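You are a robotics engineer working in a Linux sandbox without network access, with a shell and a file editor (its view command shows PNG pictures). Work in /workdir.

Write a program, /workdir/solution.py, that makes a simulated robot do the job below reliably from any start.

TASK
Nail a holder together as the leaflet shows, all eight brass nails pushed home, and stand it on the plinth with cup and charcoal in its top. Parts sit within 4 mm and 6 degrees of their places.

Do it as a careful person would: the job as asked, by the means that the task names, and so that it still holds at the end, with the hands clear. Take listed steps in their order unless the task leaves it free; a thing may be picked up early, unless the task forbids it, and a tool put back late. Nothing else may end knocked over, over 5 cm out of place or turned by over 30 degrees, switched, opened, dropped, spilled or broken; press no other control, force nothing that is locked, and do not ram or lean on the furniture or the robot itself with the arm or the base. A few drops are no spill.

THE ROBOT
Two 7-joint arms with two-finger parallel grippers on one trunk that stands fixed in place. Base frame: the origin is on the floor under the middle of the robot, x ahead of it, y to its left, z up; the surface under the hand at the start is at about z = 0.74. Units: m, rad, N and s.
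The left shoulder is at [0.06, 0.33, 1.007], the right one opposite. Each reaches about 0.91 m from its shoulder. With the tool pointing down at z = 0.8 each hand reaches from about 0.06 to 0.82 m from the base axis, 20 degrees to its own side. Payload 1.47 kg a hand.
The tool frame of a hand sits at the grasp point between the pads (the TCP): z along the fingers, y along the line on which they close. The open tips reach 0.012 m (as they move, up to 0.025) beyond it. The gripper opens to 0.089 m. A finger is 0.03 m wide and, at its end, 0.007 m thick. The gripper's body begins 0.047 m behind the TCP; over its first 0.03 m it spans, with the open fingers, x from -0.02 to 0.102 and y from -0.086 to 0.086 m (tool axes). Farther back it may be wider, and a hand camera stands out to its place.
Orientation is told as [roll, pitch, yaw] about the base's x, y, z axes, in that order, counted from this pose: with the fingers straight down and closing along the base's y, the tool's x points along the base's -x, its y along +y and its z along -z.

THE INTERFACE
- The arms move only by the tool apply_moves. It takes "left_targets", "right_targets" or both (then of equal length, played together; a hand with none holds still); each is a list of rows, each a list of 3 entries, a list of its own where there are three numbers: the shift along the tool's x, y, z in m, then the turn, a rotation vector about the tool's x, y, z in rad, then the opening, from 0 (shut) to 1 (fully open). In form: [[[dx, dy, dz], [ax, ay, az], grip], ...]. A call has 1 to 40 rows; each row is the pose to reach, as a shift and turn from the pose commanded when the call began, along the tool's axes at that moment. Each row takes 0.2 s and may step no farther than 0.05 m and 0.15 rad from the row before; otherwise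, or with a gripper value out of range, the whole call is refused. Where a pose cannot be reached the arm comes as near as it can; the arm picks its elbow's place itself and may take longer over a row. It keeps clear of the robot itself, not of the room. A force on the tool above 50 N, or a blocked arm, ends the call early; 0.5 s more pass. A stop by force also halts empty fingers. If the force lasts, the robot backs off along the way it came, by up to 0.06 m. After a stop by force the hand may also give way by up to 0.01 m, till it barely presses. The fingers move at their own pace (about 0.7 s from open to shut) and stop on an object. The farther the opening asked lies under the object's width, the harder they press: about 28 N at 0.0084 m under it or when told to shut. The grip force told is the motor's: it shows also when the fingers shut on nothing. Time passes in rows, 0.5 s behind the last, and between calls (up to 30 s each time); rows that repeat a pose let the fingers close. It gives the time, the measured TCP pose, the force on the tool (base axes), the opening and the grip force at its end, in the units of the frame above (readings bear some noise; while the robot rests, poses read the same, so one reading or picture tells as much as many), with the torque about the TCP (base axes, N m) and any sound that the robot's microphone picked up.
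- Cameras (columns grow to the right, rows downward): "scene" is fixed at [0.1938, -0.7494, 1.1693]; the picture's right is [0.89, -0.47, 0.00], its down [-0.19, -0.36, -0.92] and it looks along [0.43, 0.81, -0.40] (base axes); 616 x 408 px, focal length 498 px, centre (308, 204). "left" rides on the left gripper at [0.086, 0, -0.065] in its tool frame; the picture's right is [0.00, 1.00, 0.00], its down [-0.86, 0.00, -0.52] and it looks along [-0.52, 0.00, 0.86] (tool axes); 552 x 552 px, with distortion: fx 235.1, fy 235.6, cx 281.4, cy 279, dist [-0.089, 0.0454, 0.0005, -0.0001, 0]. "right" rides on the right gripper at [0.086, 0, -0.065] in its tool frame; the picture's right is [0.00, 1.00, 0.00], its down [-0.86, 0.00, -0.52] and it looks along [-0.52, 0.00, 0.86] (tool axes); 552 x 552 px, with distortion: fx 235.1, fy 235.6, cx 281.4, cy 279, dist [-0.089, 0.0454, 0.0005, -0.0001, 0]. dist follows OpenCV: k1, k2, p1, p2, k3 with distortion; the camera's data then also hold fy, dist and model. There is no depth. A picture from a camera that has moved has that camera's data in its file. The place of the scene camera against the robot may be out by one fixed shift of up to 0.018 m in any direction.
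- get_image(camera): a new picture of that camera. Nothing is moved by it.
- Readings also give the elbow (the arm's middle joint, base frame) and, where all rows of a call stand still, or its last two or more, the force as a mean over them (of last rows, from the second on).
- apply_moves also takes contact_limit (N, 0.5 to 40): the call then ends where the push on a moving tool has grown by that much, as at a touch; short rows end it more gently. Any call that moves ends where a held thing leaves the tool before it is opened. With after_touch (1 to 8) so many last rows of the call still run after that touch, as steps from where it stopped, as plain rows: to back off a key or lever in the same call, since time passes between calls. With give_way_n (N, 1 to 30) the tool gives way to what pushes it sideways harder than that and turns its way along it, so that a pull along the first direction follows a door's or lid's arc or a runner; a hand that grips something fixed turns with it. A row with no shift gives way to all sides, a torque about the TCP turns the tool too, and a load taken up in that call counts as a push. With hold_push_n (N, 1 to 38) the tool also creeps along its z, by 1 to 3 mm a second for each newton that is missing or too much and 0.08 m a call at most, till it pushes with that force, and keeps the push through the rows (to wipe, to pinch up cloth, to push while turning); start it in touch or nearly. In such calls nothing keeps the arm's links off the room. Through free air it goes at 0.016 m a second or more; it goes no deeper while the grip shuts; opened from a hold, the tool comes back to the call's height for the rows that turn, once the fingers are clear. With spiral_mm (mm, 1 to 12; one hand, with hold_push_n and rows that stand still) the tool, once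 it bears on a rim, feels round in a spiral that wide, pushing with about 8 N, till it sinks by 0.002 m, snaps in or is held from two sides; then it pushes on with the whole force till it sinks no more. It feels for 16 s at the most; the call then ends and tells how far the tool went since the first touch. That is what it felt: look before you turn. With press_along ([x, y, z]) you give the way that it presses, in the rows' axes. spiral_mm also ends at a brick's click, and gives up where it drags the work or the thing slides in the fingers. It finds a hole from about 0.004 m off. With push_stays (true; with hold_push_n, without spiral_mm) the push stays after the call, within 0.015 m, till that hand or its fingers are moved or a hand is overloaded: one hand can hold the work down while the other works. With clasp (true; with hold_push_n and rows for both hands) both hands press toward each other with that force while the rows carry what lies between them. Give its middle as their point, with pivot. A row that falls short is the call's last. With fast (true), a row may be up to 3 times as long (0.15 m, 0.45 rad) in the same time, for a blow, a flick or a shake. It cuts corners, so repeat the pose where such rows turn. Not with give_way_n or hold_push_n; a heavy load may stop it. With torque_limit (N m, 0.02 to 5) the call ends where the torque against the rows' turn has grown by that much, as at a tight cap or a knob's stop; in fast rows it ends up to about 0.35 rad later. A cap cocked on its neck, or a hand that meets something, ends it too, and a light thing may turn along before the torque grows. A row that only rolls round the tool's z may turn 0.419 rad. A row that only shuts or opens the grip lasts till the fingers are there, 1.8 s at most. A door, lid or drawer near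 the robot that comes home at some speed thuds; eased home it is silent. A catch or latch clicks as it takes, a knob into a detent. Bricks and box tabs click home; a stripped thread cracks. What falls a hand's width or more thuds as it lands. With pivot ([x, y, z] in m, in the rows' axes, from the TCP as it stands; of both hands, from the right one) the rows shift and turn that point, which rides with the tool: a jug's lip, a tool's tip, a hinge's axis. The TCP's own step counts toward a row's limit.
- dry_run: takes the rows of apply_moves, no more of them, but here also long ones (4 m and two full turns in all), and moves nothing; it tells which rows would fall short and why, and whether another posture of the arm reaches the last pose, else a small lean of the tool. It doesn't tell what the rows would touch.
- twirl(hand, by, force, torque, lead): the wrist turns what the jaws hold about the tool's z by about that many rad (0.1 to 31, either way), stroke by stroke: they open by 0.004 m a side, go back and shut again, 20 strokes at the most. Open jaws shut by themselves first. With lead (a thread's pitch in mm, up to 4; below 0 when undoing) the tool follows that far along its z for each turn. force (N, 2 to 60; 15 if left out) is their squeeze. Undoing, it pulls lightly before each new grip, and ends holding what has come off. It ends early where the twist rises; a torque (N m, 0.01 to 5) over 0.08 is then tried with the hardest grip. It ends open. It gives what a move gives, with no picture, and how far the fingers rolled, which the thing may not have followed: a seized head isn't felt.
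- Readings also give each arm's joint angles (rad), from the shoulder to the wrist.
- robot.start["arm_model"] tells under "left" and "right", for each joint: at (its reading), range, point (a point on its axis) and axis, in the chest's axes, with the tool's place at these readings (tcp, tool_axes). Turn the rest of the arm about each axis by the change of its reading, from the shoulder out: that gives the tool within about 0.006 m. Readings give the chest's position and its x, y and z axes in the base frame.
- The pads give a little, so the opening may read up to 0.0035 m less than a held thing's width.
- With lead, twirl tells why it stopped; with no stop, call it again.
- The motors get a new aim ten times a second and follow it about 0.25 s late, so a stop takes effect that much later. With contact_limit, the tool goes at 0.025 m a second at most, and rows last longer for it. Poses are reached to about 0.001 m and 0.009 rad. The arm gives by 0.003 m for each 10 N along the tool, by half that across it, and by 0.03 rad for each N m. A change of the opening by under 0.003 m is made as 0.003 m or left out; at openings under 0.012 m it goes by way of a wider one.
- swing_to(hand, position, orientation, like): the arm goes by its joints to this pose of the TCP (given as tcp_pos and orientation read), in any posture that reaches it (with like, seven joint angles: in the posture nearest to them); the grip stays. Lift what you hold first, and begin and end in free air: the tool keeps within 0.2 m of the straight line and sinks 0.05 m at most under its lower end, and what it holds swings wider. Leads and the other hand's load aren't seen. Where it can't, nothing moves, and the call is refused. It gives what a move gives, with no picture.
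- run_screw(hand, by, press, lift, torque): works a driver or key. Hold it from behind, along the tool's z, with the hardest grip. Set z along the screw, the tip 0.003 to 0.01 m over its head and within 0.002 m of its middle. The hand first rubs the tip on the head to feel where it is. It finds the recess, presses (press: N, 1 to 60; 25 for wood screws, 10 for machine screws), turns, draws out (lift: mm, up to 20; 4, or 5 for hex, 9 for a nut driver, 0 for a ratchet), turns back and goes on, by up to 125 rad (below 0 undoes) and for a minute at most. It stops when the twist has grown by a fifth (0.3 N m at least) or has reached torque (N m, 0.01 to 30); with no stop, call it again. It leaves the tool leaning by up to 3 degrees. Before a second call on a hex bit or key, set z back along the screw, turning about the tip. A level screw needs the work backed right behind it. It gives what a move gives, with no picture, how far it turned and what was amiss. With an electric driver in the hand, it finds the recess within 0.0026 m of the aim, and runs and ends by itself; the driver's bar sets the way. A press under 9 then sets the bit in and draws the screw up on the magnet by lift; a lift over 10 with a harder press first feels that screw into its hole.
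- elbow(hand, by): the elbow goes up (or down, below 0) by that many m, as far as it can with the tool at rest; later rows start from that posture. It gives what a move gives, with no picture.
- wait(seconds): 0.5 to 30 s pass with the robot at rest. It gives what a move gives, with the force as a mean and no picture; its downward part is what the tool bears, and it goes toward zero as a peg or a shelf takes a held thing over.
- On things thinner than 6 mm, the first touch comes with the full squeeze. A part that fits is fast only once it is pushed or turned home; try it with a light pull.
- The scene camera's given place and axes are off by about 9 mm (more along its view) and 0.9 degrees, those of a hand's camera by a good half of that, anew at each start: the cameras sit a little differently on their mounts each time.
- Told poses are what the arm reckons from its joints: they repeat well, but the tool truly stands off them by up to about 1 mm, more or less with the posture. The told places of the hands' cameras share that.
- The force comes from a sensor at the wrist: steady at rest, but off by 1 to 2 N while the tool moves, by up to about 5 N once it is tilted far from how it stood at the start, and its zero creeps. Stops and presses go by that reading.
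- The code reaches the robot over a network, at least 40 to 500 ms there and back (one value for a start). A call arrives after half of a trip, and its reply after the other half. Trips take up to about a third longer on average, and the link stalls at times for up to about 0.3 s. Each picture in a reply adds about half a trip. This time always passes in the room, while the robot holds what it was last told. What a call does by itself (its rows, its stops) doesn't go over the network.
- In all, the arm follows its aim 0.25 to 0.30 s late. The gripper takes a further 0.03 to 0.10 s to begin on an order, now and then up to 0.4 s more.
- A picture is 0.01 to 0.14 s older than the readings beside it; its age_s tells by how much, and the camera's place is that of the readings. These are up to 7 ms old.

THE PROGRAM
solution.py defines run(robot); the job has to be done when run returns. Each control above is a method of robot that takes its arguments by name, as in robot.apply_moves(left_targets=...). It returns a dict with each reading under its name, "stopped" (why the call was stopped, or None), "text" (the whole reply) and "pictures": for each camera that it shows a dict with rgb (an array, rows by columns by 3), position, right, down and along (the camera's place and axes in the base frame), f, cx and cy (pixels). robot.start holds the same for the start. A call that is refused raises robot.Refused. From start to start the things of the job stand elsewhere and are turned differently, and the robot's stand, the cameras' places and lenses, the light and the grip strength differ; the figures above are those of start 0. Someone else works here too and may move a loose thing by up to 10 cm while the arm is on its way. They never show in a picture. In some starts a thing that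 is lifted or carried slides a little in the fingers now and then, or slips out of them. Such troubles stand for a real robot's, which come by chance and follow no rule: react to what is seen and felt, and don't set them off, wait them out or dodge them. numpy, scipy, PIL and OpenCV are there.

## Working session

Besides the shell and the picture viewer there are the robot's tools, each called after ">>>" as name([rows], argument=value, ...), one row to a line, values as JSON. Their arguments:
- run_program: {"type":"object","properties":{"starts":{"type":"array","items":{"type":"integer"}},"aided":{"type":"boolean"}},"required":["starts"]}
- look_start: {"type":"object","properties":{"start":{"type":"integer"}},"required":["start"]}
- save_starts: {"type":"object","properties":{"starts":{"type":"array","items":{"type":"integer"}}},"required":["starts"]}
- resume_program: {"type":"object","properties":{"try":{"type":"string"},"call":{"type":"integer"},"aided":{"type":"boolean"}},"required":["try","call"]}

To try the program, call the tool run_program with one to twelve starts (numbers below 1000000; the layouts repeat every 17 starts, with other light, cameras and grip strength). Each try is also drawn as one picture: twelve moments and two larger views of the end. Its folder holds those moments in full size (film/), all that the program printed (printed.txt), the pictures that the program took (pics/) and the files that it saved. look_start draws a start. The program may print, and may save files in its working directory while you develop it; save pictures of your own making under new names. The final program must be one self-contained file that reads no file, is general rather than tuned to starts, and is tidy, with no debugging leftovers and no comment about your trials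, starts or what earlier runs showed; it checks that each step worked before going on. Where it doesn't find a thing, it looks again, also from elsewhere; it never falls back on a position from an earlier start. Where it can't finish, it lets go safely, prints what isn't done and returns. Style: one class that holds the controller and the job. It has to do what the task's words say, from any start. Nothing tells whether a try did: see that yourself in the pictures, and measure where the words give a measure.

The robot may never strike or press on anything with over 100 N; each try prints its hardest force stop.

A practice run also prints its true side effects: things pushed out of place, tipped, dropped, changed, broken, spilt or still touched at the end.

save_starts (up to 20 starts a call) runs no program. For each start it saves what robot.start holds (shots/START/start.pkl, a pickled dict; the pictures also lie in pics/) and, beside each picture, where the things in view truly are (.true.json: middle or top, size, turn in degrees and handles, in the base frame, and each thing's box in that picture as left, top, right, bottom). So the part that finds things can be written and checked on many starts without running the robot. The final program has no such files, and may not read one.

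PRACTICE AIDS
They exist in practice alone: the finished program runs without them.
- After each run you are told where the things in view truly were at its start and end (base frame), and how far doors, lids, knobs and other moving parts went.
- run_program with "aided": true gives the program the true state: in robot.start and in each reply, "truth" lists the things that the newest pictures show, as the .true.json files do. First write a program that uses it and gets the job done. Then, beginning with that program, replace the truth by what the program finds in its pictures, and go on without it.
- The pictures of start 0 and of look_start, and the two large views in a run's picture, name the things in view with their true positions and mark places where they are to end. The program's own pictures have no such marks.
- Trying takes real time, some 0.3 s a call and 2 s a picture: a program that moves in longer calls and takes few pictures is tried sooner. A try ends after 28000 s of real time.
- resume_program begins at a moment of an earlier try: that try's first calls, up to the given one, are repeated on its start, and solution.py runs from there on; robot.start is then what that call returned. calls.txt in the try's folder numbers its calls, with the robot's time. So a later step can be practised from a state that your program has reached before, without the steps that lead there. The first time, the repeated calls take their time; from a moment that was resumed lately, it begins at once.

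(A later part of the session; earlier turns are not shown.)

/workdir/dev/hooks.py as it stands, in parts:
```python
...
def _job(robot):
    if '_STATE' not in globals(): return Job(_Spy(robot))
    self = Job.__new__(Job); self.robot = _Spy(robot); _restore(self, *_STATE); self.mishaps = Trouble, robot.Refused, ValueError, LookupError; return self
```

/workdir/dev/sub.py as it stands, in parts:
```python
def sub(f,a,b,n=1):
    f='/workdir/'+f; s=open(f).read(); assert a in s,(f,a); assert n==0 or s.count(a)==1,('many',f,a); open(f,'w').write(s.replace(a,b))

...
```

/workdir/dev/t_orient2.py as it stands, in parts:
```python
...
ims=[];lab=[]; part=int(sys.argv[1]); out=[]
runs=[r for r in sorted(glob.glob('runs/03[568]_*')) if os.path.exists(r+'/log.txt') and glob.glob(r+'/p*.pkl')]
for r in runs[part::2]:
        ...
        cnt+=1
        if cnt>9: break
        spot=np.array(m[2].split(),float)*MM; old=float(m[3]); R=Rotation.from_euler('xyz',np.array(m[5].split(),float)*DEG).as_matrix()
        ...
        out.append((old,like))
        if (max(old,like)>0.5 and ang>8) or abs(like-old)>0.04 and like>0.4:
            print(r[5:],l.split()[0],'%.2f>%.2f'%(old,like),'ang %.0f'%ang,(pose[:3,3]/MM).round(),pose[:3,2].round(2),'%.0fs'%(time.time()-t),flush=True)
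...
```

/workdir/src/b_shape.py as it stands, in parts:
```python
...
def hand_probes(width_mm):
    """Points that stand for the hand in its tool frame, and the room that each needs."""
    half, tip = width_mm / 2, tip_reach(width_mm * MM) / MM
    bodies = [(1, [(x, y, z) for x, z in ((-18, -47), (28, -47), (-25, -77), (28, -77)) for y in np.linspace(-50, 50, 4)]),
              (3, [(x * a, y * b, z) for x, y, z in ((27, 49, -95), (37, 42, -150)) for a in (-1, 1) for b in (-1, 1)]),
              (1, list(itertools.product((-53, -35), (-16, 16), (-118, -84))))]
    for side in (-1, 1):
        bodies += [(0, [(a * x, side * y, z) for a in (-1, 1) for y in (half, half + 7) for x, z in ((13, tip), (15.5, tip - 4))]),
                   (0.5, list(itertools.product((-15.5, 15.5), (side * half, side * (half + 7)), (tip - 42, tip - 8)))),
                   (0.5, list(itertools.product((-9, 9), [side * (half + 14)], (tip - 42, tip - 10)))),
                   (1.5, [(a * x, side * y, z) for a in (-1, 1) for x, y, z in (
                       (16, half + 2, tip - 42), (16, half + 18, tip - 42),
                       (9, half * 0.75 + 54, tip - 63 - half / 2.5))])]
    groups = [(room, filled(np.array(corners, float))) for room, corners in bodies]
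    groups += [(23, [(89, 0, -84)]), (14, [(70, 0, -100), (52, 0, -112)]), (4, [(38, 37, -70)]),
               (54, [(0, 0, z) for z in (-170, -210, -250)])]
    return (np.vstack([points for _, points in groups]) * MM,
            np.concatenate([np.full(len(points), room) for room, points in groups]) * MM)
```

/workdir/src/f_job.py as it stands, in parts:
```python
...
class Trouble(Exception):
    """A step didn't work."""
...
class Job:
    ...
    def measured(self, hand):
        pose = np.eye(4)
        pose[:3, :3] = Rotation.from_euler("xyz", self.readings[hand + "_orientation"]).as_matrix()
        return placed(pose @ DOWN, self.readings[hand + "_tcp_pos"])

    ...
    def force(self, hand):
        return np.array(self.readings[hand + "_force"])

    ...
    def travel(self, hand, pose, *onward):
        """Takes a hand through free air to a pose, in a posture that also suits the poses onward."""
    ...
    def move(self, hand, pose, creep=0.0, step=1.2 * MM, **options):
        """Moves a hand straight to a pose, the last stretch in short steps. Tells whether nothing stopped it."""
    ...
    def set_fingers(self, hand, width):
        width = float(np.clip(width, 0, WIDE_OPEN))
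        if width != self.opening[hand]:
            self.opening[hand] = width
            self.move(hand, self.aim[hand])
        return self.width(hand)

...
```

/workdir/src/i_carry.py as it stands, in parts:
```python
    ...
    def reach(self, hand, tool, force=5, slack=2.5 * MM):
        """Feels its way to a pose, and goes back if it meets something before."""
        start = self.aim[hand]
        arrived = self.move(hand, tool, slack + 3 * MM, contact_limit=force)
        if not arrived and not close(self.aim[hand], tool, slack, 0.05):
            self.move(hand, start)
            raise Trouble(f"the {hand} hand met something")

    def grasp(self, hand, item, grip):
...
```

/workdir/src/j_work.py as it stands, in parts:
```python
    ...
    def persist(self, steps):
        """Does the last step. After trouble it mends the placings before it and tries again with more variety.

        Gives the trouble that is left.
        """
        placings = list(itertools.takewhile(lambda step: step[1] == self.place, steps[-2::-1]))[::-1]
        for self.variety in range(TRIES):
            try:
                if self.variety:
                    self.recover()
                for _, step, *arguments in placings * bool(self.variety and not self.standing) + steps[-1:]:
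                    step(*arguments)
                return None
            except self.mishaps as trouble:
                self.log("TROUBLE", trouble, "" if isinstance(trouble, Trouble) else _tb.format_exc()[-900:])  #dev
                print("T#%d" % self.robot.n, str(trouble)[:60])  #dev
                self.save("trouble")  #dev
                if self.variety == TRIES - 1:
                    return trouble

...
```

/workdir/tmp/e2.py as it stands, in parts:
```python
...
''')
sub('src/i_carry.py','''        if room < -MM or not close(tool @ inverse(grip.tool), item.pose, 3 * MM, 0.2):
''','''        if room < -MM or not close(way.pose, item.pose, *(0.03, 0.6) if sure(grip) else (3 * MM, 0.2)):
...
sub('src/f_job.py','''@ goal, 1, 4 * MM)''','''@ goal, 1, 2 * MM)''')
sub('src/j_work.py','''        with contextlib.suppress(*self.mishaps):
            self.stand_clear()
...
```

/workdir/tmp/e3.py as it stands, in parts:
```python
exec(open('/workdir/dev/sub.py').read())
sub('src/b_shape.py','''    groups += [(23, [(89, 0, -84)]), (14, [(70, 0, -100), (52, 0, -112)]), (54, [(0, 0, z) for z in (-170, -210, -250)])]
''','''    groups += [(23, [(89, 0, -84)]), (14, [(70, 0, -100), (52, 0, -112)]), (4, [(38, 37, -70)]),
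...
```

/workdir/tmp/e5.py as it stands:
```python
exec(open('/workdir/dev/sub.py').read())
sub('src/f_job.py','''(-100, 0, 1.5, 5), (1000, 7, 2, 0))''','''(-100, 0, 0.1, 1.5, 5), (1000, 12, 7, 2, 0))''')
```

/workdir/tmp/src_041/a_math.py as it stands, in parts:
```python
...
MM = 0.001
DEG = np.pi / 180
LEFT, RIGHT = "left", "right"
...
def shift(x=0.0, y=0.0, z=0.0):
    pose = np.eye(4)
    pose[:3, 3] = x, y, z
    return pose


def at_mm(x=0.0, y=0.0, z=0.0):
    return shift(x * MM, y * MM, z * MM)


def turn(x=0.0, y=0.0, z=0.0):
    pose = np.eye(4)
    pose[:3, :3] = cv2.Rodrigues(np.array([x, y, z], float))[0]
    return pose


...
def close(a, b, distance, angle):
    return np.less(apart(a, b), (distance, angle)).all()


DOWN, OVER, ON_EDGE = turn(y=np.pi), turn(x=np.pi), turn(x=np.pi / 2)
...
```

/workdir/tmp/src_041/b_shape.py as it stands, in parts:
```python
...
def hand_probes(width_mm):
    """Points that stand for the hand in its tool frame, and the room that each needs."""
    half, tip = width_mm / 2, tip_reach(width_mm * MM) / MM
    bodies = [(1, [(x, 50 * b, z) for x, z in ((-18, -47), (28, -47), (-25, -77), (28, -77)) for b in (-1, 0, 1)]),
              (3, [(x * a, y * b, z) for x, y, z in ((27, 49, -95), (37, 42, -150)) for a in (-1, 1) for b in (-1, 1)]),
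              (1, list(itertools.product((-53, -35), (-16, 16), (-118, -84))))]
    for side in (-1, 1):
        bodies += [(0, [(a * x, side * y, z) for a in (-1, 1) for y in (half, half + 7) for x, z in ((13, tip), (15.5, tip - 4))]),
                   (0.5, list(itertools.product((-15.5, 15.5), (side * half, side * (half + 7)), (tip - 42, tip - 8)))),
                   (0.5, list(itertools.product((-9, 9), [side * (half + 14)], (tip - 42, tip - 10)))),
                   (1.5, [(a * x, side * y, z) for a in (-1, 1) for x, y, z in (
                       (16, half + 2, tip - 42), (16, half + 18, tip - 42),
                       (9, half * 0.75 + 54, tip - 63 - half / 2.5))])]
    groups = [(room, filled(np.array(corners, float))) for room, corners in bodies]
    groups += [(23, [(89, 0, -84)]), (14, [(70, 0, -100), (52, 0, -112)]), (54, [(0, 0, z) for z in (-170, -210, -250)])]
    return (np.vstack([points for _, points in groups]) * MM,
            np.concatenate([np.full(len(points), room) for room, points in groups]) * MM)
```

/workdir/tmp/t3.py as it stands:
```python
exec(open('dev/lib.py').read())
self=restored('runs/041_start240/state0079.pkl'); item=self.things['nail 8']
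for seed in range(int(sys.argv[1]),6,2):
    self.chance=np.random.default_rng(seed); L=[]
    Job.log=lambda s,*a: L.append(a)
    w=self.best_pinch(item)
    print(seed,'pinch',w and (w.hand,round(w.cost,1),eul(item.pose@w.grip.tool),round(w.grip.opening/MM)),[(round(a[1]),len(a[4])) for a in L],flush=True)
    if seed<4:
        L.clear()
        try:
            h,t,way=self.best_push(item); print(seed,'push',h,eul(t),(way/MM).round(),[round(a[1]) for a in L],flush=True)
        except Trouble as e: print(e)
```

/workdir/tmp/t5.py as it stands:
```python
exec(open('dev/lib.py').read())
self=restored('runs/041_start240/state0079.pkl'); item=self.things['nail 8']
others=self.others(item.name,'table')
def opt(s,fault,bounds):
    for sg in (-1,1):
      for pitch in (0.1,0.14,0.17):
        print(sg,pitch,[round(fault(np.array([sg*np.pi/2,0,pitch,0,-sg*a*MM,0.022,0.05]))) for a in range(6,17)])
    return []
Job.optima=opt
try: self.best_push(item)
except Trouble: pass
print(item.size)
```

```bash
cd /workdir && cat > tmp/e6.py <<'E'
exec(open('/workdir/dev/sub.py').read())
sub('src/b_shape.py','''    groups += [(23, [(89, 0, -84)]), (14, [(70, 0, -100), (52, 0, -112)]), (4, [(38, 37, -70)]),
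               (54, [(0, 0, z) for z in (-170, -210, -250)])]
''','''    groups += [(23, [(89, 0, -84)]), (14, [(70, 0, -100), (52, 0, -112)]), (54, [(0, 0, z) for z in (-170, -210, -250)])]
''')
E
python3 tmp/e6.py; OMP_NUM_THREADS=1 python3 -u tmp/t5.py;  time (OMP_NUM_THREADS=1 python3 -u tmp/t3.py 0 > tmp/a.txt 2>&1 &  OMP_NUM_THREADS=1 python3 -u tmp/t3.py 1 > tmp/b.txt 2>&1; wait); cat tmp/a.txt tmp/b.txt
```

```text
-1 0.1 [78, 77, 69, 59, 49, 40, 30, 38, 36, 45, 39]
-1 0.14 [69, 60, 50, 41, 31, 19, 19, 30, 38, 38, 46]
-1 0.17 [55, 45, 36, 26, 17, 18, 28, 37, 46, 47, 42]
1 0.1 [91, 87, 74, 65, 55, 46, 36, 43, 42, 50, 45]
1 0.14 [91, 91, 87, 68, 54, 42, 42, 35, 44, 44, 52]
1 0.17 [91, 91, 92, 82, 63, 46, 43, 43, 52, 53, 48]
0.020049937655763423
0 pinch ('left', np.float64(22.0), '[644.  98. 768.] [ 0.  9. -0.]', 33) [(19, 1), (29, 0), (39, 0), (45, 0), (46, 0), (57, 0), (58, 0), (58, 0)]
0 push left [11. 13. 22.] [-1.  9. -0.] [ -0. -39.   0.] [20, 14, 22, 24, 30, 34, 40, 87]
2 pinch ('left', np.float64(21.2), '[644. 104. 767.] [-0.  9. -0.]', 44) [(17, 1), (25, 0), (37, 0), (42, 0), (45, 0), (45, 0), (55, 0), (66, 0)]
2 push left [ 9. 14. 22.] [-11.   6. -13.] [  0. -26.   0.] [22, 19, 18, 29, 34, 46, 47, 77]
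4 pinch ('left', np.float64(22.2), '[644.  98. 768.] [ 0.  9. -0.]', 34) [(19, 1), (29, 0), (36, 0), (41, 0), (45, 0), (46, 0), (67, 0), (68, 0)]
1 pinch None [(29, 0), (29, 1), (37, 0), (40, 0), (46, 0), (48, 0), (55, 0), (59, 0)]
1 push left [ 4. 17. 22.] [ -7.  -7. 102.] [  0. -21.   0.] [20, 18, 23, 39, 44, 52, 73, 78]
3 pinch ('left', np.float64(22.3), '[644. 104. 767.] [ 0.  8. -0.]', 44) [(18, 1), (25, 0), (38, 0), (39, 0), (47, 0), (49, 0), (57, 0), (64, 0)]
3 push left [ 4. 17. 22.] [ -6.  -7. 101.] [  2. -21.   0.] [18, 22, 23, 34, 34, 38, 73, 73]
5 pinch None [(30, 0), (35, 0), (29, 0), (42, 0), (47, 0), (49, 0), (55, 0), (65, 0)]
real	6m15.018s
user	11m53.433s
sys	0m0.184s
```

```bash
cd /workdir && cat dev/x_notch.py; cat > dev/x_bump.py <<'E'
def run(robot):
    self=_job(robot)
    try:
        h=LEFT
        for x,y,p,w in ((644,102.7,8,43.6),(644,95.2,8.8,30.8),(644,112,8,43.6),(644,88,8,43.6),(644,70,8,20),(644,125,8,20)):
            tool=at_mm(x,y,764)@turn(y=p*DEG)@DOWN
            self.set_fingers(h,w*MM)
            self.travel(h,tool@shift(z=-0.05),tool)
            f0,t0=self.force(h),np.array(self.readings[h+'_torque'])
            self.move(h,tool,0.03,contact_limit=3)
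            m=self.measured(h)
            self.move(h,self.aim[h]@shift(z=2.5*MM))
            self.readings.update(self.robot.wait(seconds=1))
            f,t=(self.force(h)-f0)@m[:3,:3],(np.array(self.readings[h+'_torque'])-t0)@m[:3,:3]
            r=np.cross(f,t)/(f@f)
            print(y,(m[:3,3]/MM).round(1),'f',f.round(1),'at',[((r+f*(z*MM-r[2])/f[2])/MM).round() for z in (22,-60)])
            self.move(h,tool@shift(z=-0.05))
    except Exception: print(_tb.format_exc()[-700:])
E
python3 dev/build.py runs/041_start240/state0079.pkl dev/x_bump.py
```

```text
TRIES=4
def _corner(self):
    for _ in range(5):
        n=self.load[LEFT] or self.load[RIGHT] or max(self.loose_nails(),key=lambda n:n.pose[0,3])
        if not self.load[LEFT] and not self.load[RIGHT]:
            print('at',_fmt((n.pose[:3,3]/MM).round()),_fmt(n.pose[:3,2].round(1)))
            if n.pose[0,3]<0.7: return
        self.find_again(self.set_aside(n))
Job.steps=lambda self:[('find',self.survey),('corner',_corner,self)]
def run(robot):
    self=_job(robot)
    try: self.done=1; self.recover(); self.work()
    except Exception: print(_tb.format_exc()[-700:])
    print('real',round(_time.time()-_T0),'cpu',round(_time.process_time()))
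built 2437
unused: []
unknown attrs: []
```

>>> resume_program(try="041_start240", call=79)

```text
start 240: the program ran to its end; ended at 230 s after 37 calls; force stops 0; side effects: none; picture: runs/042_start240/film.png
truly, at the start (base frame, m): small plinth middle [0.564, -0.067, 0.76], turned -80.0 degrees; drilled side panel middle [0.412, 0.458, 0.78], turned -72.0 degrees; drilled side panel middle [0.366, 0.443, 0.78], turned -72.0 degrees; drilled keyhole panel middle [0.55, 0.413, 0.764], turned 180.0 degrees; drilled keyhole panel middle [0.55, 0.538, 0.764], turned 180.0 degrees; tin cup middle [0.633, -0.209, 0.76], turned 63.0 degrees; charcoal tablet middle [0.546, -0.2, 0.748], turned -102.0 degrees; brass dome nail middle [0.521, -0.263, 0.744], turned 100.0 degrees; brass dome nail middle [0.423, -0.254, 0.744], turned 9.0 degrees; brass dome nail middle [0.384, 0.086, 0.744], turned 111.0 degrees; brass dome nail middle [0.476, -0.147, 0.744], turned -92.0 degrees; brass dome nail middle [0.345, 0.03, 0.744], turned 135.0 degrees; nail block middle [0.412, -0.12, 0.746], turned -90.0 degrees; slotted block middle [0.389, 0.451, 0.754], turned -72.0 degrees; leaflet middle [0.753, 0.157, 0.873], turned -90.0 degrees
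truly, at the end (base frame, m): small plinth middle [0.564, -0.067, 0.76], turned -80.0 degrees; drilled side panel middle [0.533, 0.207, 0.802], turned 175.0 degrees; drilled side panel middle [0.533, 0.282, 0.802], turned -175.0 degrees; drilled keyhole panel middle [0.55, 0.413, 0.764], turned 180.0 degrees; drilled keyhole panel middle [0.533, 0.245, 0.834], turned 180.0 degrees; tin cup middle [0.633, -0.209, 0.76], turned 63.0 degrees; charcoal tablet middle [0.546, -0.2, 0.748], turned -102.0 degrees; brass dome nail middle [0.521, -0.263, 0.744], turned 100.0 degrees; brass dome nail middle [0.423, -0.254, 0.744], turned 9.0 degrees; brass dome nail middle [0.609, 0.011, 0.744], turned -12.0 degrees; brass dome nail middle [0.476, -0.147, 0.744], turned -92.0 degrees; brass dome nail middle [0.555, -0.15, 0.744], turned 74.0 degrees; brass dome nail middle [0.345, 0.03, 0.744], turned 135.0 degrees; leaflet middle [0.753, 0.157, 0.873], turned -90.0 degrees; nail block middle [0.412, -0.12, 0.746], turned -90.0 degrees; panel rest middle [0.55, 0.473, 0.75], turned -90.0 degrees
102.7 [644.9 101.9 771.6] f [ 0.  -0.3 -0.3] at [array([115., 139.,  22.]), array([126.,  56., -60.])]
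95.2 [645.7  95.1 772.9] f [-0.1  0.2 -0.1] at [array([ 193., -336.,   22.]), array([ 132., -192.,  -60.])]
112 [645.3 111.6 771.3] f [ 0.1 -0.2 -0.2] at [array([-130.,  163.,   22.]), array([-73.,  73., -60.])]
88 [644.6  88.1 765.7] f [ 0.4  1.1 -3. ] at [array([-5., -8., 22.]), array([  6.,  22., -60.])]
70 [644.5  69.9 767.3] f [ 2.1  0.5 -3.5] at [array([-13.,  23.,  22.]), array([ 36.,  34., -60.])]
125 [644.5 125.4 767.4] f [ 0.7  0.6 -2.3] at [array([-39.,  17.,  22.]), array([-14.,  38., -60.])]
```

```bash
cd /workdir && cat > tmp/e7.py <<'E'
exec(open('/workdir/dev/sub.py').read())
sub('src/i_carry.py','''        """Feels its way to a pose, and goes back if it meets something before."""
        start = self.aim[hand]
        arrived = self.move(hand, tool, slack + 3 * MM, contact_limit=force)
        if not arrived and not close(self.aim[hand], tool, slack, 0.05):
            self.move(hand, start)
            raise Trouble(f"the {hand} hand met something")
''','''        """Feels its way to a pose, and goes back if it meets something before. A single touch may be a mere brush."""
        start = self.aim[hand]
        for _ in range(2):
            if self.move(hand, tool, slack + 3 * MM, contact_limit=force) or close(self.aim[hand], tool, slack, 0.05):
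                return
        self.move(hand, start)
        raise Trouble(f"the {hand} hand met something")
''')
E
python3 tmp/e7.py; sed -e "s#runs/03\[568\]_\*#runs/0[34][156]_*#" -e "s/if (max(old,like)>0.5 and ang>8) or abs(like-old)>0.04 and like>0.4:/if (max(old,like)>0.5 and ang>15) or (like>0.6)!=(old>0.6):/" -e "s/if cnt>9: break/if cnt>5: break/" dev/t_orient2.py > tmp/t6.py; time (OMP_NUM_THREADS=1 timeout 560 python3 -u tmp/t6.py 0 > tmp/a.txt 2>&1 &  OMP_NUM_THREADS=1 timeout 560 python3 -u tmp/t6.py 1 > tmp/b.txt 2>&1; wait); cat tmp/a.txt tmp/b.txt
```

```text
35 real [0.87 0.88 0.88 0.89 0.89 0.9 ] false [0.05 0.17 0.18 0.31 0.33 0.6 ]
035_start144 #187 0.12>0.89 ang 104 [ 584. -158.  742.] [0.08 0.23 0.97] 11s
036_start205 #560 0.51>0.18 ang 112 [528.  58. 822.] [0.52 0.27 0.81] 10s
33 real [0.65 0.66 0.85 0.87 0.88 0.88] false [0.01 0.12 0.18 0.89]
real	5m25.249s
user	9m31.718s
sys	0m0.702s
```

```bash
cd /workdir && cat > tmp/e8.py <<'E'
exec(open('/workdir/dev/sub.py').read())
sub('src/j_work.py','''                print("T#%d" % self.robot.n, str(trouble)[:60])  #dev
''','''                print(f"Setback: {trouble}.")
''')
E
python3 tmp/e8.py; python3 dev/build.py final && cp solution.py tmp/final_043.py; python3 dev/build.py dev/x_all.py; df -h /workdir | tail -1; du -sh runs
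```

```text
built 2425
unused: []
unknown attrs: []
built 2424
unused: []
unknown attrs: []
/dev/vda        252G   18G   64G  23% /
17G	runs
```

>>> run_program(starts=[257,274,246,247,251,252,253,254,255,256,258,259])

```text
start 257: the program ran to its end; ended at 2023 s after 866 calls; force stops 0; side effects: none; picture: runs/043_start257/film.png
truly, at the start (base frame, m): small plinth middle [0.564, -0.068, 0.76], turned -80.0 degrees; drilled side panel middle [0.412, 0.458, 0.78], turned -72.0 degrees; drilled side panel middle [0.367, 0.443, 0.78], turned -72.0 degrees; drilled keyhole panel middle [0.55, 0.413, 0.764], turned 180.0 degrees; drilled keyhole panel middle [0.55, 0.538, 0.764], turned 180.0 degrees; tin cup middle [0.633, -0.209, 0.76], turned 63.0 degrees; charcoal tablet middle [0.546, -0.2, 0.748], turned -102.0 degrees; brass dome nail middle [0.521, -0.263, 0.744], turned 100.0 degrees; brass dome nail middle [0.423, -0.254, 0.744], turned 9.0 degrees; brass dome nail middle [0.384, 0.085, 0.744], turned 111.0 degrees; brass dome nail middle [0.609, 0.011, 0.744], turned -12.0 degrees; brass dome nail middle [0.476, -0.147, 0.744], turned -92.0 degrees; brass dome nail middle [0.554, -0.151, 0.744], turned 74.0 degrees; brass dome nail middle [0.345, 0.03, 0.744], turned 134.0 degrees; nail block middle [0.412, -0.12, 0.746], turned -90.0 degrees
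truly, at the end (base frame, m): small plinth middle [0.564, -0.068, 0.76], turned -80.0 degrees; drilled side panel middle [0.528, -0.074, 0.835], turned 9.0 degrees; drilled keyhole panel middle [0.57, -0.1, 0.836], turned 100.0 degrees; drilled keyhole panel middle [0.559, -0.036, 0.836], turned -80.0 degrees; charcoal tablet middle [0.567, -0.067, 0.876], turned -145.0 degrees; brass dome nail middle [0.529, -0.107, 0.885], turned -159.0 degrees; brass dome nail middle [0.536, -0.1, 0.785], turned 8.0 degrees; slotted block middle [0.389, 0.45, 0.754], turned -72.0 degrees; nail block middle [0.412, -0.12, 0.746], turned -90.0 degrees; panel rest middle [0.55, 0.473, 0.75], turned -90.0 degrees; short slat middle [0.402, 0.81, 0.753], turned 0.0 degrees
Setback: the left hand missed the nail 3.
Setback: the nail 4 isn't where it was.
Setback: the nail 1 slipped out of the left hand.
The holder is nailed together and stands on the plinth with cup and charcoal.
real 3632 cpu 406

start 274: the program ran to its end; ended at 1578 s after 852 calls; force stops 0; side effects: none; picture: runs/043_start274/film.png
truly, at the start (base frame, m): small plinth middle [0.564, -0.067, 0.76], turned -80.0 degrees; drilled side panel middle [0.412, 0.458, 0.78], turned -72.0 degrees; drilled side panel middle [0.366, 0.443, 0.78], turned -72.0 degrees; drilled keyhole panel middle [0.55, 0.413, 0.764], turned 180.0 degrees; drilled keyhole panel middle [0.55, 0.538, 0.764], turned 180.0 degrees; tin cup middle [0.633, -0.209, 0.76], turned 63.0 degrees; charcoal tablet middle [0.546, -0.2, 0.748], turned -102.0 degrees; brass dome nail middle [0.521, -0.263, 0.744], turned 100.0 degrees; brass dome nail middle [0.423, -0.254, 0.744], turned 9.0 degrees; brass dome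 nail middle [0.384, 0.086, 0.744], turned 111.0 degrees; brass dome nail middle [0.609, 0.011, 0.744], turned -12.0 degrees; brass dome nail middle [0.476, -0.147, 0.744], turned -92.0 degrees; brass dome nail middle [0.555, -0.15, 0.744], turned 74.0 degrees; brass dome nail middle [0.345, 0.03, 0.744], turned 135.0 degrees; nail block middle [0.412, -0.12, 0.746], turned -90.0 degrees; slotted block middle [0.389, 0.451, 0.754], turned -72.0 degrees
truly, at the end (base frame, m): small plinth middle [0.564, -0.07, 0.76], turned -81.0 degrees; drilled side panel middle [0.601, -0.065, 0.835], turned -171.0 degrees; drilled side panel middle [0.527, -0.077, 0.835], turned 9.0 degrees; drilled keyhole panel middle [0.569, -0.103, 0.836], turned 99.0 degrees; drilled keyhole panel middle [0.559, -0.04, 0.836], turned -81.0 degrees; tin cup middle [0.565, -0.072, 0.884], turned 99.0 degrees; charcoal tablet middle [0.565, -0.072, 0.876], turned -75.0 degrees; brass dome nail middle [0.61, -0.097, 0.885], turned 8.0 degrees; brass dome nail middle [0.535, -0.102, 0.785], turned 8.0 degrees; brass dome nail middle [0.601, -0.092, 0.785], turned 8.0 degrees; brass dome nail middle [0.528, -0.11, 0.885], turned -170.0 degrees; slotted block middle [0.389, 0.45, 0.754], turned -72.0 degrees; nail block middle [0.412, -0.12, 0.746], turned -90.0 degrees; panel rest middle [0.55, 0.473, 0.75], turned -90.0 degrees; short slat middle [0.402, 0.81, 0.753], turned 0.0 degrees; brass thumb nut middle [0.53, 0.8, 0.747], turned -90.0 degrees
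Setback: the nail 2 isn't where it was.
Setback: the left hand missed the nail 3.
The holder is nailed together and stands on the plinth with cup and charcoal.
real 3189 cpu 325

start 246: the program ran to its end; ended at 1317 s after 730 calls; force stops 0; side effects: none; picture: runs/043_start246/film.png
truly, at the start (base frame, m): small plinth middle [0.579, -0.049, 0.76], turned 25.0 degrees; drilled side panel middle [0.454, 0.499, 0.78], turned -98.0 degrees; drilled side panel middle [0.406, 0.506, 0.78], turned -98.0 degrees; drilled keyhole panel middle [0.622, 0.491, 0.764], turned -167.0 degrees; drilled keyhole panel middle [0.595, 0.613, 0.764], turned -167.0 degrees; tin cup middle [0.48, -0.244, 0.76], turned 152.0 degrees; charcoal tablet middle [0.663, -0.2, 0.748], turned 134.0 degrees; brass dome nail middle [0.384, -0.089, 0.744], turned 168.0 degrees; brass dome nail middle [0.408, 0.142, 0.744], turned 91.0 degrees; brass dome nail middle [0.395, 0.179, 0.744], turned -130.0 degrees; brass dome nail middle [0.396, -0.149, 0.744], turned -124.0 degrees; brass dome nail middle [0.468, 0.156, 0.744], turned 64.0 degrees; nail block middle [0.462, -0.07, 0.746], turned -90.0 degrees; slotted block middle [0.43, 0.503, 0.754], turned -98.0 degrees; leaflet middle [0.786, 0.197, 0.873], turned -90.0 degrees
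truly, at the end (base frame, m): small plinth middle [0.579, -0.049, 0.76], turned 25.0 degrees; drilled side panel middle [0.596, -0.082, 0.835], turned 116.0 degrees; drilled side panel middle [0.563, -0.015, 0.835], turned -64.0 degrees; drilled keyhole panel middle [0.55, -0.063, 0.836], turned 26.0 degrees; drilled keyhole panel middle [0.608, -0.035, 0.836], turned -154.0 degrees; tin cup middle [0.581, -0.051, 0.884], turned -154.0 degrees; charcoal tablet middle [0.581, -0.051, 0.876], turned 17.0 degrees; brass dome nail middle [0.541, -0.031, 0.785], turned -65.0 degrees; brass dome nail middle [0.57, -0.09, 0.785], turned -64.0 degrees; brass dome nail middle [0.532, -0.026, 0.885], turned -68.0 degrees; brass dome nail middle [0.568, -0.1, 0.885], turned -64.0 degrees; slotted block middle [0.43, 0.503, 0.754], turned -98.0 degrees; nail block middle [0.462, -0.07, 0.746], turned -90.0 degrees; panel rest middle [0.609, 0.55, 0.75], turned -77.0 degrees; leaflet middle [0.786, 0.197, 0.873], turned -90.0 degrees
truly, parts that move: light switch turns from -8 (shut) to 8 (open) degrees: 8 at the start, 8 to 8 on the way, 8 at the end
The holder is nailed together and stands on the plinth with cup and charcoal.
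real 2653 cpu 225

start 247: the program ran to its end; ended at 1240 s after 671 calls; force stops 0; side effects: none; picture: runs/043_start247/film.png
truly, at the start (base frame, m): small plinth middle [0.553, -0.188, 0.76], turned -77.0 degrees; drilled side panel middle [0.414, 0.326, 0.78], turned -104.0 degrees; drilled side panel middle [0.367, 0.338, 0.78], turned -104.0 degrees; drilled keyhole panel middle [0.558, 0.344, 0.764], turned 170.0 degrees; drilled keyhole panel middle [0.58, 0.467, 0.764], turned 170.0 degrees; tin cup middle [0.642, -0.362, 0.76], turned 169.0 degrees; charcoal tablet middle [0.455, -0.393, 0.748], turned 168.0 degrees; brass dome nail middle [0.532, -0.338, 0.744], turned -128.0 degrees; brass dome nail middle [0.387, 0.049, 0.744], turned 7.0 degrees; brass dome nail middle [0.411, -0.363, 0.744], turned 56.0 degrees; brass dome nail middle [0.351, 0.01, 0.744], turned -23.0 degrees; brass dome nail middle [0.353, -0.35, 0.744], turned 29.0 degrees; brass dome nail middle [0.527, -0.28, 0.744], turned 38.0 degrees; brass dome nail middle [0.342, -0.306, 0.744], turned -82.0 degrees; brass dome nail middle [0.39, -0.083, 0.744], turned -47.0 degrees; leaflet middle [0.746, 0.04, 0.873], turned -90.0 degrees
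truly, at the end (base frame, m): small plinth middle [0.528, -0.204, 0.76], turned -78.0 degrees; drilled side panel middle [0.565, -0.196, 0.835], turned -167.0 degrees; drilled side panel middle [0.492, -0.212, 0.835], turned 13.0 degrees; drilled keyhole panel middle [0.536, -0.235, 0.836], turned 103.0 degrees; drilled keyhole panel middle [0.522, -0.173, 0.836], turned -77.0 degrees; tin cup middle [0.529, -0.204, 0.884], turned -77.0 degrees; charcoal tablet middle [0.529, -0.204, 0.876], turned -122.0 degrees; brass dome nail middle [0.567, -0.222, 0.785], turned 11.0 degrees; brass dome nail middle [0.576, -0.227, 0.885], turned 12.0 degrees; brass dome nail middle [0.495, -0.245, 0.885], turned 12.0 degrees; slotted block middle [0.389, 0.332, 0.754], turned -104.0 degrees; nail block middle [0.412, -0.22, 0.746], turned -90.0 degrees; panel rest middle [0.569, 0.403, 0.75], turned -100.0 degrees; leaflet middle [0.746, 0.04, 0.873], turned -90.0 degrees
Setback: the plinth isn't where it was.
The holder is nailed together and stands on the plinth with cup and charcoal.
real 2628 cpu 215

start 251: the program ran to its end; ended at 1436 s after 798 calls; force stops 0; side effects: none; picture: runs/043_start251/film.png
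truly, at the start (base frame, m): small plinth middle [0.615, -0.002, 0.76], turned -100.0 degrees; drilled side panel middle [0.464, 0.499, 0.78], turned -87.0 degrees; drilled side panel middle [0.417, 0.496, 0.78], turned -87.0 degrees; drilled keyhole panel middle [0.59, 0.445, 0.764], turned -178.0 degrees; drilled keyhole panel middle [0.586, 0.57, 0.764], turned -178.0 degrees; tin cup middle [0.614, -0.117, 0.76], turned -180.0 degrees; charcoal tablet middle [0.764, -0.185, 0.748], turned 31.0 degrees; brass dome nail middle [0.436, 0.034, 0.744], turned -126.0 degrees; brass dome nail middle [0.533, -0.081, 0.744], turned 154.0 degrees; brass dome nail middle [0.41, -0.071, 0.744], turned -61.0 degrees; brass dome nail middle [0.439, 0.164, 0.744], turned 141.0 degrees; brass dome nail middle [0.514, 0.049, 0.744], turned -73.0 degrees; brass dome nail middle [0.374, -0.158, 0.744], turned 139.0 degrees; brass dome nail middle [0.645, -0.242, 0.744], turned -156.0 degrees; nail block middle [0.462, -0.07, 0.746], turned -90.0 degrees; slotted block middle [0.44, 0.498, 0.754], turned -87.0 degrees
truly, at the end (base frame, m): small plinth middle [0.615, -0.003, 0.76], turned -100.0 degrees; drilled side panel middle [0.576, 0.003, 0.835], turned -9.0 degrees; drilled side panel middle [0.65, -0.009, 0.835], turned 170.0 degrees; drilled keyhole panel middle [0.618, 0.029, 0.836], turned -99.0 degrees; drilled keyhole panel middle [0.608, -0.034, 0.836], turned 81.0 degrees; tin cup middle [0.615, -0.003, 0.884], turned -99.0 degrees; charcoal tablet middle [0.615, -0.002, 0.876], turned 99.0 degrees; brass dome nail middle [0.659, 0.023, 0.885], turned 160.0 degrees; brass dome nail middle [0.584, 0.029, 0.785], turned -25.0 degrees; brass dome nail middle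 [0.577, 0.036, 0.885], turned -83.0 degrees; slotted block middle [0.44, 0.497, 0.754], turned -88.0 degrees; nail block middle [0.462, -0.07, 0.746], turned -90.0 degrees; panel rest middle [0.588, 0.505, 0.75], turned -88.0 degrees; leaflet middle [0.791, 0.203, 0.873], turned -89.0 degrees
truly, parts that move: light switch turns from -8 (shut) to 8 (open) degrees: 8 at the start, 8 to 8 on the way, 8 at the end
Setback: the right hand missed the nail 2.
Setback: the holder doesn't come to rest where it should.
The holder is nailed together and stands on the plinth with cup and charcoal.
real 3079 cpu 255

start 252: the program ran to its end; ended at 1755 s after 901 calls; force stops 0; side effects: none; picture: runs/043_start252/film.png
truly, at the start (base frame, m): small plinth middle [0.647, -0.223, 0.76], turned -89.0 degrees; drilled side panel middle [0.527, 0.351, 0.78], turned -91.0 degrees; drilled side panel middle [0.479, 0.351, 0.78], turned -91.0 degrees; drilled keyhole panel middle [0.681, 0.275, 0.764], turned 179.0 degrees; drilled keyhole panel middle [0.684, 0.4, 0.764], turned 179.0 degrees; tin cup middle [0.651, -0.368, 0.76], turned 107.0 degrees; charcoal tablet middle [0.807, -0.391, 0.748], turned 48.0 degrees; brass dome nail middle [0.457, -0.122, 0.744], turned -79.0 degrees; brass dome nail middle [0.429, -0.405, 0.744], turned -147.0 degrees; brass dome nail middle [0.514, -0.384, 0.744], turned 12.0 degrees; brass dome nail middle [0.485, -0.05, 0.744], turned 88.0 degrees; brass dome nail middle [0.431, -0.074, 0.744], turned 157.0 degrees; brass dome nail middle [0.481, -0.443, 0.744], turned -43.0 degrees; nail block middle [0.512, -0.27, 0.746], turned -90.0 degrees
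truly, at the end (base frame, m): small plinth middle [0.647, -0.223, 0.76], turned -89.0 degrees; drilled side panel middle [0.685, -0.224, 0.835], turned 180.0 degrees; drilled side panel middle [0.61, -0.225, 0.835], turned 2.0 degrees; drilled keyhole panel middle [0.648, -0.257, 0.836], turned 91.0 degrees; drilled keyhole panel middle [0.647, -0.192, 0.836], turned -89.0 degrees; tin cup middle [0.649, -0.224, 0.884], turned 91.0 degrees; charcoal tablet middle [0.649, -0.224, 0.876], turned 138.0 degrees; brass dome nail middle [0.605, -0.193, 0.885], turned -179.0 degrees; brass dome nail middle [0.681, -0.25, 0.785], turned -179.0 degrees; brass dome nail middle [0.607, -0.258, 0.885], turned 169.0 degrees; brass dome nail middle [0.615, -0.251, 0.785], turned 3.0 degrees; brass dome nail middle [0.688, -0.191, 0.885], turned 180.0 degrees; slotted block middle [0.503, 0.351, 0.754], turned -91.0 degrees; nail block middle [0.512, -0.27, 0.746], turned -90.0 degrees; panel rest middle [0.682, 0.336, 0.75], turned -91.0 degrees; leaflet middle [0.846, -0.01, 0.873], turned -90.0 degrees
Setback: the nail 5 isn't where it was.
Setback: the left hand missed the nail 3.
Setback: the left hand missed the nail 3.
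Setback: the left hand missed the fallen nail 9.
The holder is nailed together and stands on the plinth with cup and charcoal.
real 3300 cpu 345

start 253: the program ran to its end; ended at 1301 s after 750 calls; force stops 0; side effects: none; picture: runs/043_start253/film.png
truly, at the start (base frame, m): small plinth middle [0.648, -0.163, 0.76], turned 37.0 degrees; drilled side panel middle [0.503, 0.39, 0.78], turned -67.0 degrees; drilled side panel middle [0.459, 0.371, 0.78], turned -67.0 degrees; drilled keyhole panel middle [0.664, 0.318, 0.764], turned -172.0 degrees; drilled keyhole panel middle [0.647, 0.442, 0.764], turned -172.0 degrees; tin cup middle [0.752, -0.343, 0.76], turned 5.0 degrees; charcoal tablet middle [0.603, -0.37, 0.748], turned -173.0 degrees; brass dome nail middle [0.536, -0.424, 0.744], turned 54.0 degrees; brass dome nail middle [0.467, 0.132, 0.744], turned -37.0 degrees; brass dome nail middle [0.673, -0.247, 0.744], turned -1.0 degrees; brass dome nail middle [0.441, 0.059, 0.744], turned 58.0 degrees; brass dome nail middle [0.456, -0.345, 0.744], turned 38.0 degrees; brass dome nail middle [0.414, -0.114, 0.744], turned 107.0 degrees; nail block middle [0.506, -0.211, 0.746], turned -84.0 degrees; slotted block middle [0.481, 0.381, 0.754], turned -67.0 degrees
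truly, at the end (base frame, m): small plinth middle [0.648, -0.163, 0.76], turned 37.0 degrees; drilled side panel middle [0.625, -0.134, 0.835], turned -53.0 degrees; drilled side panel middle [0.67, -0.194, 0.835], turned 128.0 degrees; drilled keyhole panel middle [0.622, -0.184, 0.836], turned 37.0 degrees; drilled keyhole panel middle [0.673, -0.145, 0.836], turned -143.0 degrees; tin cup middle [0.649, -0.165, 0.884], turned 37.0 degrees; charcoal tablet middle [0.65, -0.164, 0.876], turned -132.0 degrees; brass dome nail middle [0.647, -0.217, 0.885], turned 114.0 degrees; brass dome nail middle [0.597, -0.151, 0.885], turned 117.0 degrees; brass dome nail middle [0.647, -0.206, 0.785], turned -53.0 degrees; brass dome nail middle [0.607, -0.154, 0.785], turned -53.0 degrees; slotted block middle [0.481, 0.381, 0.754], turned -67.0 degrees; nail block middle [0.506, -0.211, 0.746], turned -84.0 degrees; panel rest middle [0.656, 0.378, 0.75], turned -82.0 degrees
Setback: the keyhole panel 1 slipped out of the left hand.
Setback: the keyhole panel 1 slipped out of the left hand.
Setback: the left hand missed the nail 8.
The holder is nailed together and stands on the plinth with cup and charcoal.
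real 2831 cpu 211

start 254: the program ran to its end; ended at 1559 s after 808 calls; force stops 0; side effects: none; picture: runs/043_start254/film.png
truly, at the start (base frame, m): small plinth middle [0.572, -0.371, 0.76], turned 79.0 degrees; drilled side panel middle [0.51, 0.314, 0.78], turned -79.0 degrees; drilled side panel middle [0.463, 0.305, 0.78], turned -79.0 degrees; drilled keyhole panel middle [0.709, 0.321, 0.764], turned -180.0 degrees; drilled keyhole panel middle [0.708, 0.446, 0.764], turned -180.0 degrees; tin cup middle [0.757, -0.342, 0.76], turned -25.0 degrees; charcoal tablet middle [0.465, -0.074, 0.748], turned -33.0 degrees; brass dome nail middle [0.48, 0.189, 0.744], turned -100.0 degrees; brass dome nail middle [0.474, 0.014, 0.744], turned 59.0 degrees; brass dome nail middle [0.426, -0.125, 0.744], turned 163.0 degrees; brass dome nail middle [0.433, -0.274, 0.744], turned -73.0 degrees; nail block middle [0.512, -0.22, 0.746], turned -90.0 degrees; slotted block middle [0.487, 0.31, 0.754], turned -79.0 degrees
truly, at the end (base frame, m): small plinth middle [0.572, -0.371, 0.76], turned 79.0 degrees; drilled side panel middle [0.535, -0.365, 0.835], turned -11.0 degrees; drilled side panel middle [0.609, -0.379, 0.835], turned 169.0 degrees; drilled keyhole panel middle [0.566, -0.403, 0.836], turned 79.0 degrees; drilled keyhole panel middle [0.578, -0.34, 0.836], turned -101.0 degrees; tin cup middle [0.574, -0.371, 0.884], turned 79.0 degrees; charcoal tablet middle [0.574, -0.371, 0.876], turned -91.0 degrees; brass dome nail middle [0.534, -0.391, 0.785], turned 169.0 degrees; brass dome nail middle [0.609, -0.352, 0.785], turned -11.0 degrees; brass dome nail middle [0.6, -0.404, 0.785], turned 170.0 degrees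; brass dome nail middle [0.607, -0.411, 0.885], turned -11.0 degrees; brass dome nail middle [0.525, -0.396, 0.885], turned -12.0 degrees; brass dome nail middle [0.538, -0.332, 0.885], turned -11.0 degrees; brass dome nail middle [0.544, -0.339, 0.785], turned -12.0 degrees; brass dome nail middle [0.619, -0.347, 0.885], turned 168.0 degrees; slotted block middle [0.486, 0.31, 0.754], turned -79.0 degrees
The holder is nailed together and stands on the plinth with cup and charcoal.
real 3105 cpu 270

start 255: the program ran to its end; ended at 1494 s after 806 calls; force stops 0; side effects: none; picture: runs/043_start255/film.png
truly, at the start (base frame, m): small plinth middle [0.582, -0.112, 0.76], turned -143.0 degrees; drilled side panel middle [0.466, 0.355, 0.78], turned -90.0 degrees; drilled side panel middle [0.418, 0.355, 0.78], turned -90.0 degrees; drilled keyhole panel middle [0.603, 0.369, 0.764], turned 173.0 degrees; drilled keyhole panel middle [0.618, 0.493, 0.764], turned 173.0 degrees; tin cup middle [0.433, -0.009, 0.76], turned 56.0 degrees; charcoal tablet middle [0.487, -0.308, 0.748], turned 15.0 degrees; brass dome nail middle [0.419, -0.341, 0.744], turned 139.0 degrees; brass dome nail middle [0.605, -0.25, 0.744], turned -136.0 degrees; nail block middle [0.462, -0.17, 0.746], turned -90.0 degrees; slotted block middle [0.442, 0.355, 0.754], turned -90.0 degrees
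truly, at the end (base frame, m): small plinth middle [0.575, -0.141, 0.76], turned -146.0 degrees; drilled side panel middle [0.594, -0.173, 0.835], turned 124.0 degrees; drilled side panel middle [0.553, -0.111, 0.835], turned -56.0 degrees; drilled keyhole panel middle [0.547, -0.16, 0.836], turned 34.0 degrees; drilled keyhole panel middle [0.6, -0.124, 0.836], turned -146.0 degrees; tin cup middle [0.573, -0.142, 0.884], turned 34.0 degrees; charcoal tablet middle [0.574, -0.142, 0.876], turned -12.0 degrees; brass dome nail middle [0.569, -0.194, 0.885], turned -57.0 degrees; brass dome nail middle [0.523, -0.126, 0.885], turned -92.0 degrees; brass dome nail middle [0.57, -0.184, 0.785], turned -57.0 degrees; brass dome nail middle [0.533, -0.129, 0.785], turned 124.0 degrees; slotted block middle [0.441, 0.355, 0.754], turned -90.0 degrees; nail block middle [0.462, -0.17, 0.746], turned -90.0 degrees; panel rest middle [0.61, 0.428, 0.75], turned -97.0 degrees; leaflet middle [0.79, 0.081, 0.873], turned -90.0 degrees
Setback: the nail 4 lies otherwise than it seemed.
Setback: the nail 4 isn't where it was.
Setback: the plinth isn't where it was.
The holder is nailed together and stands on the plinth with cup and charcoal.
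real 3033 cpu 291

start 256: the program ran to its end; ended at 1444 s after 756 calls; force stops 0; side effects: none; picture: runs/043_start256/film.png
truly, at the start (base frame, m): small plinth middle [0.607, -0.075, 0.76], turned -90.0 degrees; drilled side panel middle [0.441, 0.482, 0.78], turned -88.0 degrees; drilled side panel middle [0.393, 0.481, 0.78], turned -88.0 degrees; drilled keyhole panel middle [0.702, 0.436, 0.764], turned -152.0 degrees; drilled keyhole panel middle [0.642, 0.546, 0.764], turned -152.0 degrees; tin cup middle [0.574, -0.222, 0.76], turned 88.0 degrees; charcoal tablet middle [0.461, -0.274, 0.748], turned -50.0 degrees; brass dome nail middle [0.4, 0.079, 0.744], turned -108.0 degrees; brass dome nail middle [0.654, -0.25, 0.744], turned -133.0 degrees; brass dome nail middle [0.522, -0.311, 0.744], turned 138.0 degrees; brass dome nail middle [0.524, -0.069, 0.744], turned -119.0 degrees; brass dome nail middle [0.389, -0.226, 0.744], turned -62.0 degrees; brass dome nail middle [0.393, 0.031, 0.744], turned -4.0 degrees; brass dome nail middle [0.468, 0.051, 0.744], turned -33.0 degrees; nail block middle [0.462, -0.12, 0.746], turned -90.0 degrees; leaflet middle [0.798, 0.123, 0.873], turned -91.0 degrees
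truly, at the end (base frame, m): small plinth middle [0.607, -0.075, 0.76], turned -90.0 degrees; drilled side panel middle [0.571, -0.074, 0.835], turned 0.0 degrees; drilled side panel middle [0.646, -0.074, 0.835], turned -180.0 degrees; drilled keyhole panel middle [0.609, -0.042, 0.836], turned -90.0 degrees; drilled keyhole panel middle [0.608, -0.106, 0.836], turned 90.0 degrees; tin cup middle [0.611, -0.074, 0.884], turned 90.0 degrees; charcoal tablet middle [0.61, -0.074, 0.876], turned -17.0 degrees; brass dome nail middle [0.575, -0.048, 0.785], turned 179.0 degrees; brass dome nail middle [0.65, -0.107, 0.885], turned -1.0 degrees; brass dome nail middle [0.65, -0.042, 0.885], turned -124.0 degrees; brass dome nail middle [0.642, -0.048, 0.785], turned 179.0 degrees; brass dome nail middle [0.567, -0.042, 0.885], turned 10.0 degrees; brass dome nail middle [0.642, -0.101, 0.785], turned 157.0 degrees; slotted block middle [0.417, 0.481, 0.754], turned -88.0 degrees; nail block middle [0.462, -0.12, 0.746], turned -90.0 degrees; panel rest middle [0.673, 0.489, 0.75], turned -62.0 degrees
The holder is nailed together and stands on the plinth with cup and charcoal.
real 2952 cpu 257

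start 258: the program ran to its end; ended at 1773 s after 836 calls; force stops 0; side effects: none; picture: runs/043_start258/film.png
truly, at the start (base frame, m): small plinth middle [0.663, -0.139, 0.76], turned 70.0 degrees; drilled side panel middle [0.515, 0.335, 0.78], turned -74.0 degrees; drilled side panel middle [0.469, 0.322, 0.78], turned -74.0 degrees; drilled keyhole panel middle [0.642, 0.291, 0.764], turned 179.0 degrees; drilled keyhole panel middle [0.644, 0.416, 0.764], turned 179.0 degrees; tin cup middle [0.669, -0.343, 0.76], turned 102.0 degrees; charcoal tablet middle [0.576, -0.337, 0.748], turned 176.0 degrees; brass dome nail middle [0.436, -0.114, 0.744], turned -171.0 degrees; brass dome nail middle [0.433, -0.318, 0.744], turned -173.0 degrees; brass dome nail middle [0.457, -0.171, 0.744], turned 82.0 degrees; brass dome nail middle [0.595, -0.278, 0.744], turned 109.0 degrees; brass dome nail middle [0.478, 0.081, 0.744], turned -156.0 degrees; brass dome nail middle [0.458, -0.213, 0.744], turned -114.0 degrees; nail block middle [0.512, -0.22, 0.746], turned -90.0 degrees; slotted block middle [0.492, 0.329, 0.754], turned -74.0 degrees; leaflet middle [0.843, 0.084, 0.873], turned -91.0 degrees
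truly, at the end (base frame, m): small plinth middle [0.663, -0.139, 0.76], turned 70.0 degrees; drilled side panel middle [0.627, -0.127, 0.835], turned -20.0 degrees; drilled side panel middle [0.698, -0.152, 0.835], turned 161.0 degrees; drilled keyhole panel middle [0.652, -0.17, 0.836], turned 70.0 degrees; drilled keyhole panel middle [0.673, -0.109, 0.836], turned -110.0 degrees; tin cup middle [0.664, -0.141, 0.884], turned 70.0 degrees; charcoal tablet middle [0.665, -0.142, 0.876], turned 128.0 degrees; brass dome nail middle [0.613, -0.156, 0.885], turned -23.0 degrees; slotted block middle [0.491, 0.329, 0.754], turned -74.0 degrees; nail block middle [0.512, -0.22, 0.746], turned -90.0 degrees; panel rest middle [0.643, 0.351, 0.75], turned -91.0 degrees
truly, parts that move: light switch turns from -8 (shut) to 8 (open) degrees: 8 at the start, 8 to 8 on the way, 8 at the end
Setback: the side panel 1 doesn't come to rest where it should.
Setback: the plinth isn't where it was.
The holder is nailed together and stands on the plinth with cup and charcoal.
real 3533 cpu 289

start 259: the program ran to its end; ended at 1326 s after 733 calls; force stops 0; side effects: none; picture: runs/043_start259/film.png
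truly, at the start (base frame, m): small plinth middle [0.305, 0.037, 0.76], turned -8.0 degrees; drilled side panel middle [0.359, 0.286, 0.78], turned -99.0 degrees; drilled side panel middle [0.312, 0.294, 0.78], turned -99.0 degrees; drilled keyhole panel middle [0.498, 0.289, 0.764], turned 179.0 degrees; drilled keyhole panel middle [0.5, 0.414, 0.764], turned 179.0 degrees; tin cup middle [0.602, -0.26, 0.76], turned -100.0 degrees; charcoal tablet middle [0.302, -0.4, 0.748], turned -149.0 degrees; brass dome nail middle [0.291, -0.293, 0.744], turned -16.0 degrees; brass dome nail middle [0.439, -0.459, 0.744], turned 161.0 degrees; nail block middle [0.362, -0.27, 0.746], turned -90.0 degrees; leaflet middle [0.699, 0.044, 0.873], turned -89.0 degrees; slotted block middle [0.335, 0.29, 0.754], turned -99.0 degrees
truly, at the end (base frame, m): small plinth middle [0.305, 0.037, 0.76], turned -8.0 degrees; drilled side panel middle [0.299, 0.001, 0.835], turned 82.0 degrees; drilled side panel middle [0.31, 0.075, 0.835], turned -98.0 degrees; drilled keyhole panel middle [0.273, 0.042, 0.836], turned -8.0 degrees; drilled keyhole panel middle [0.336, 0.033, 0.836], turned 172.0 degrees; tin cup middle [0.305, 0.038, 0.884], turned -8.0 degrees; brass dome nail middle [0.331, -0.008, 0.885], turned 81.0 degrees; brass dome nail middle [0.335, 0.067, 0.785], turned 82.0 degrees; nail block middle [0.362, -0.27, 0.746], turned -90.0 degrees; slotted block middle [0.335, 0.29, 0.754], turned -100.0 degrees; panel rest middle [0.499, 0.349, 0.75], turned -91.0 degrees; leaflet middle [0.699, 0.044, 0.873], turned -89.0 degrees; brass thumb nut middle [0.48, 0.65, 0.747], turned -90.0 degrees; short slat middle [0.352, 0.66, 0.753], turned 0.0 degrees; brass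 thumb nut middle [0.545, 0.65, 0.747], turned -90.0 degrees
truly, parts that move: light switch turns from -8 (shut) to 8 (open) degrees: 8 at the start, 8 to 8 on the way, 8 at the end
Setback: the right arm finds no free way.
Setback: the right arm finds no free way.
Setback: the right arm finds no free way.
Setback: the right arm was stopped on its way.
The holder is nailed together and stands on the plinth with cup and charcoal.
real 2797 cpu 237
```

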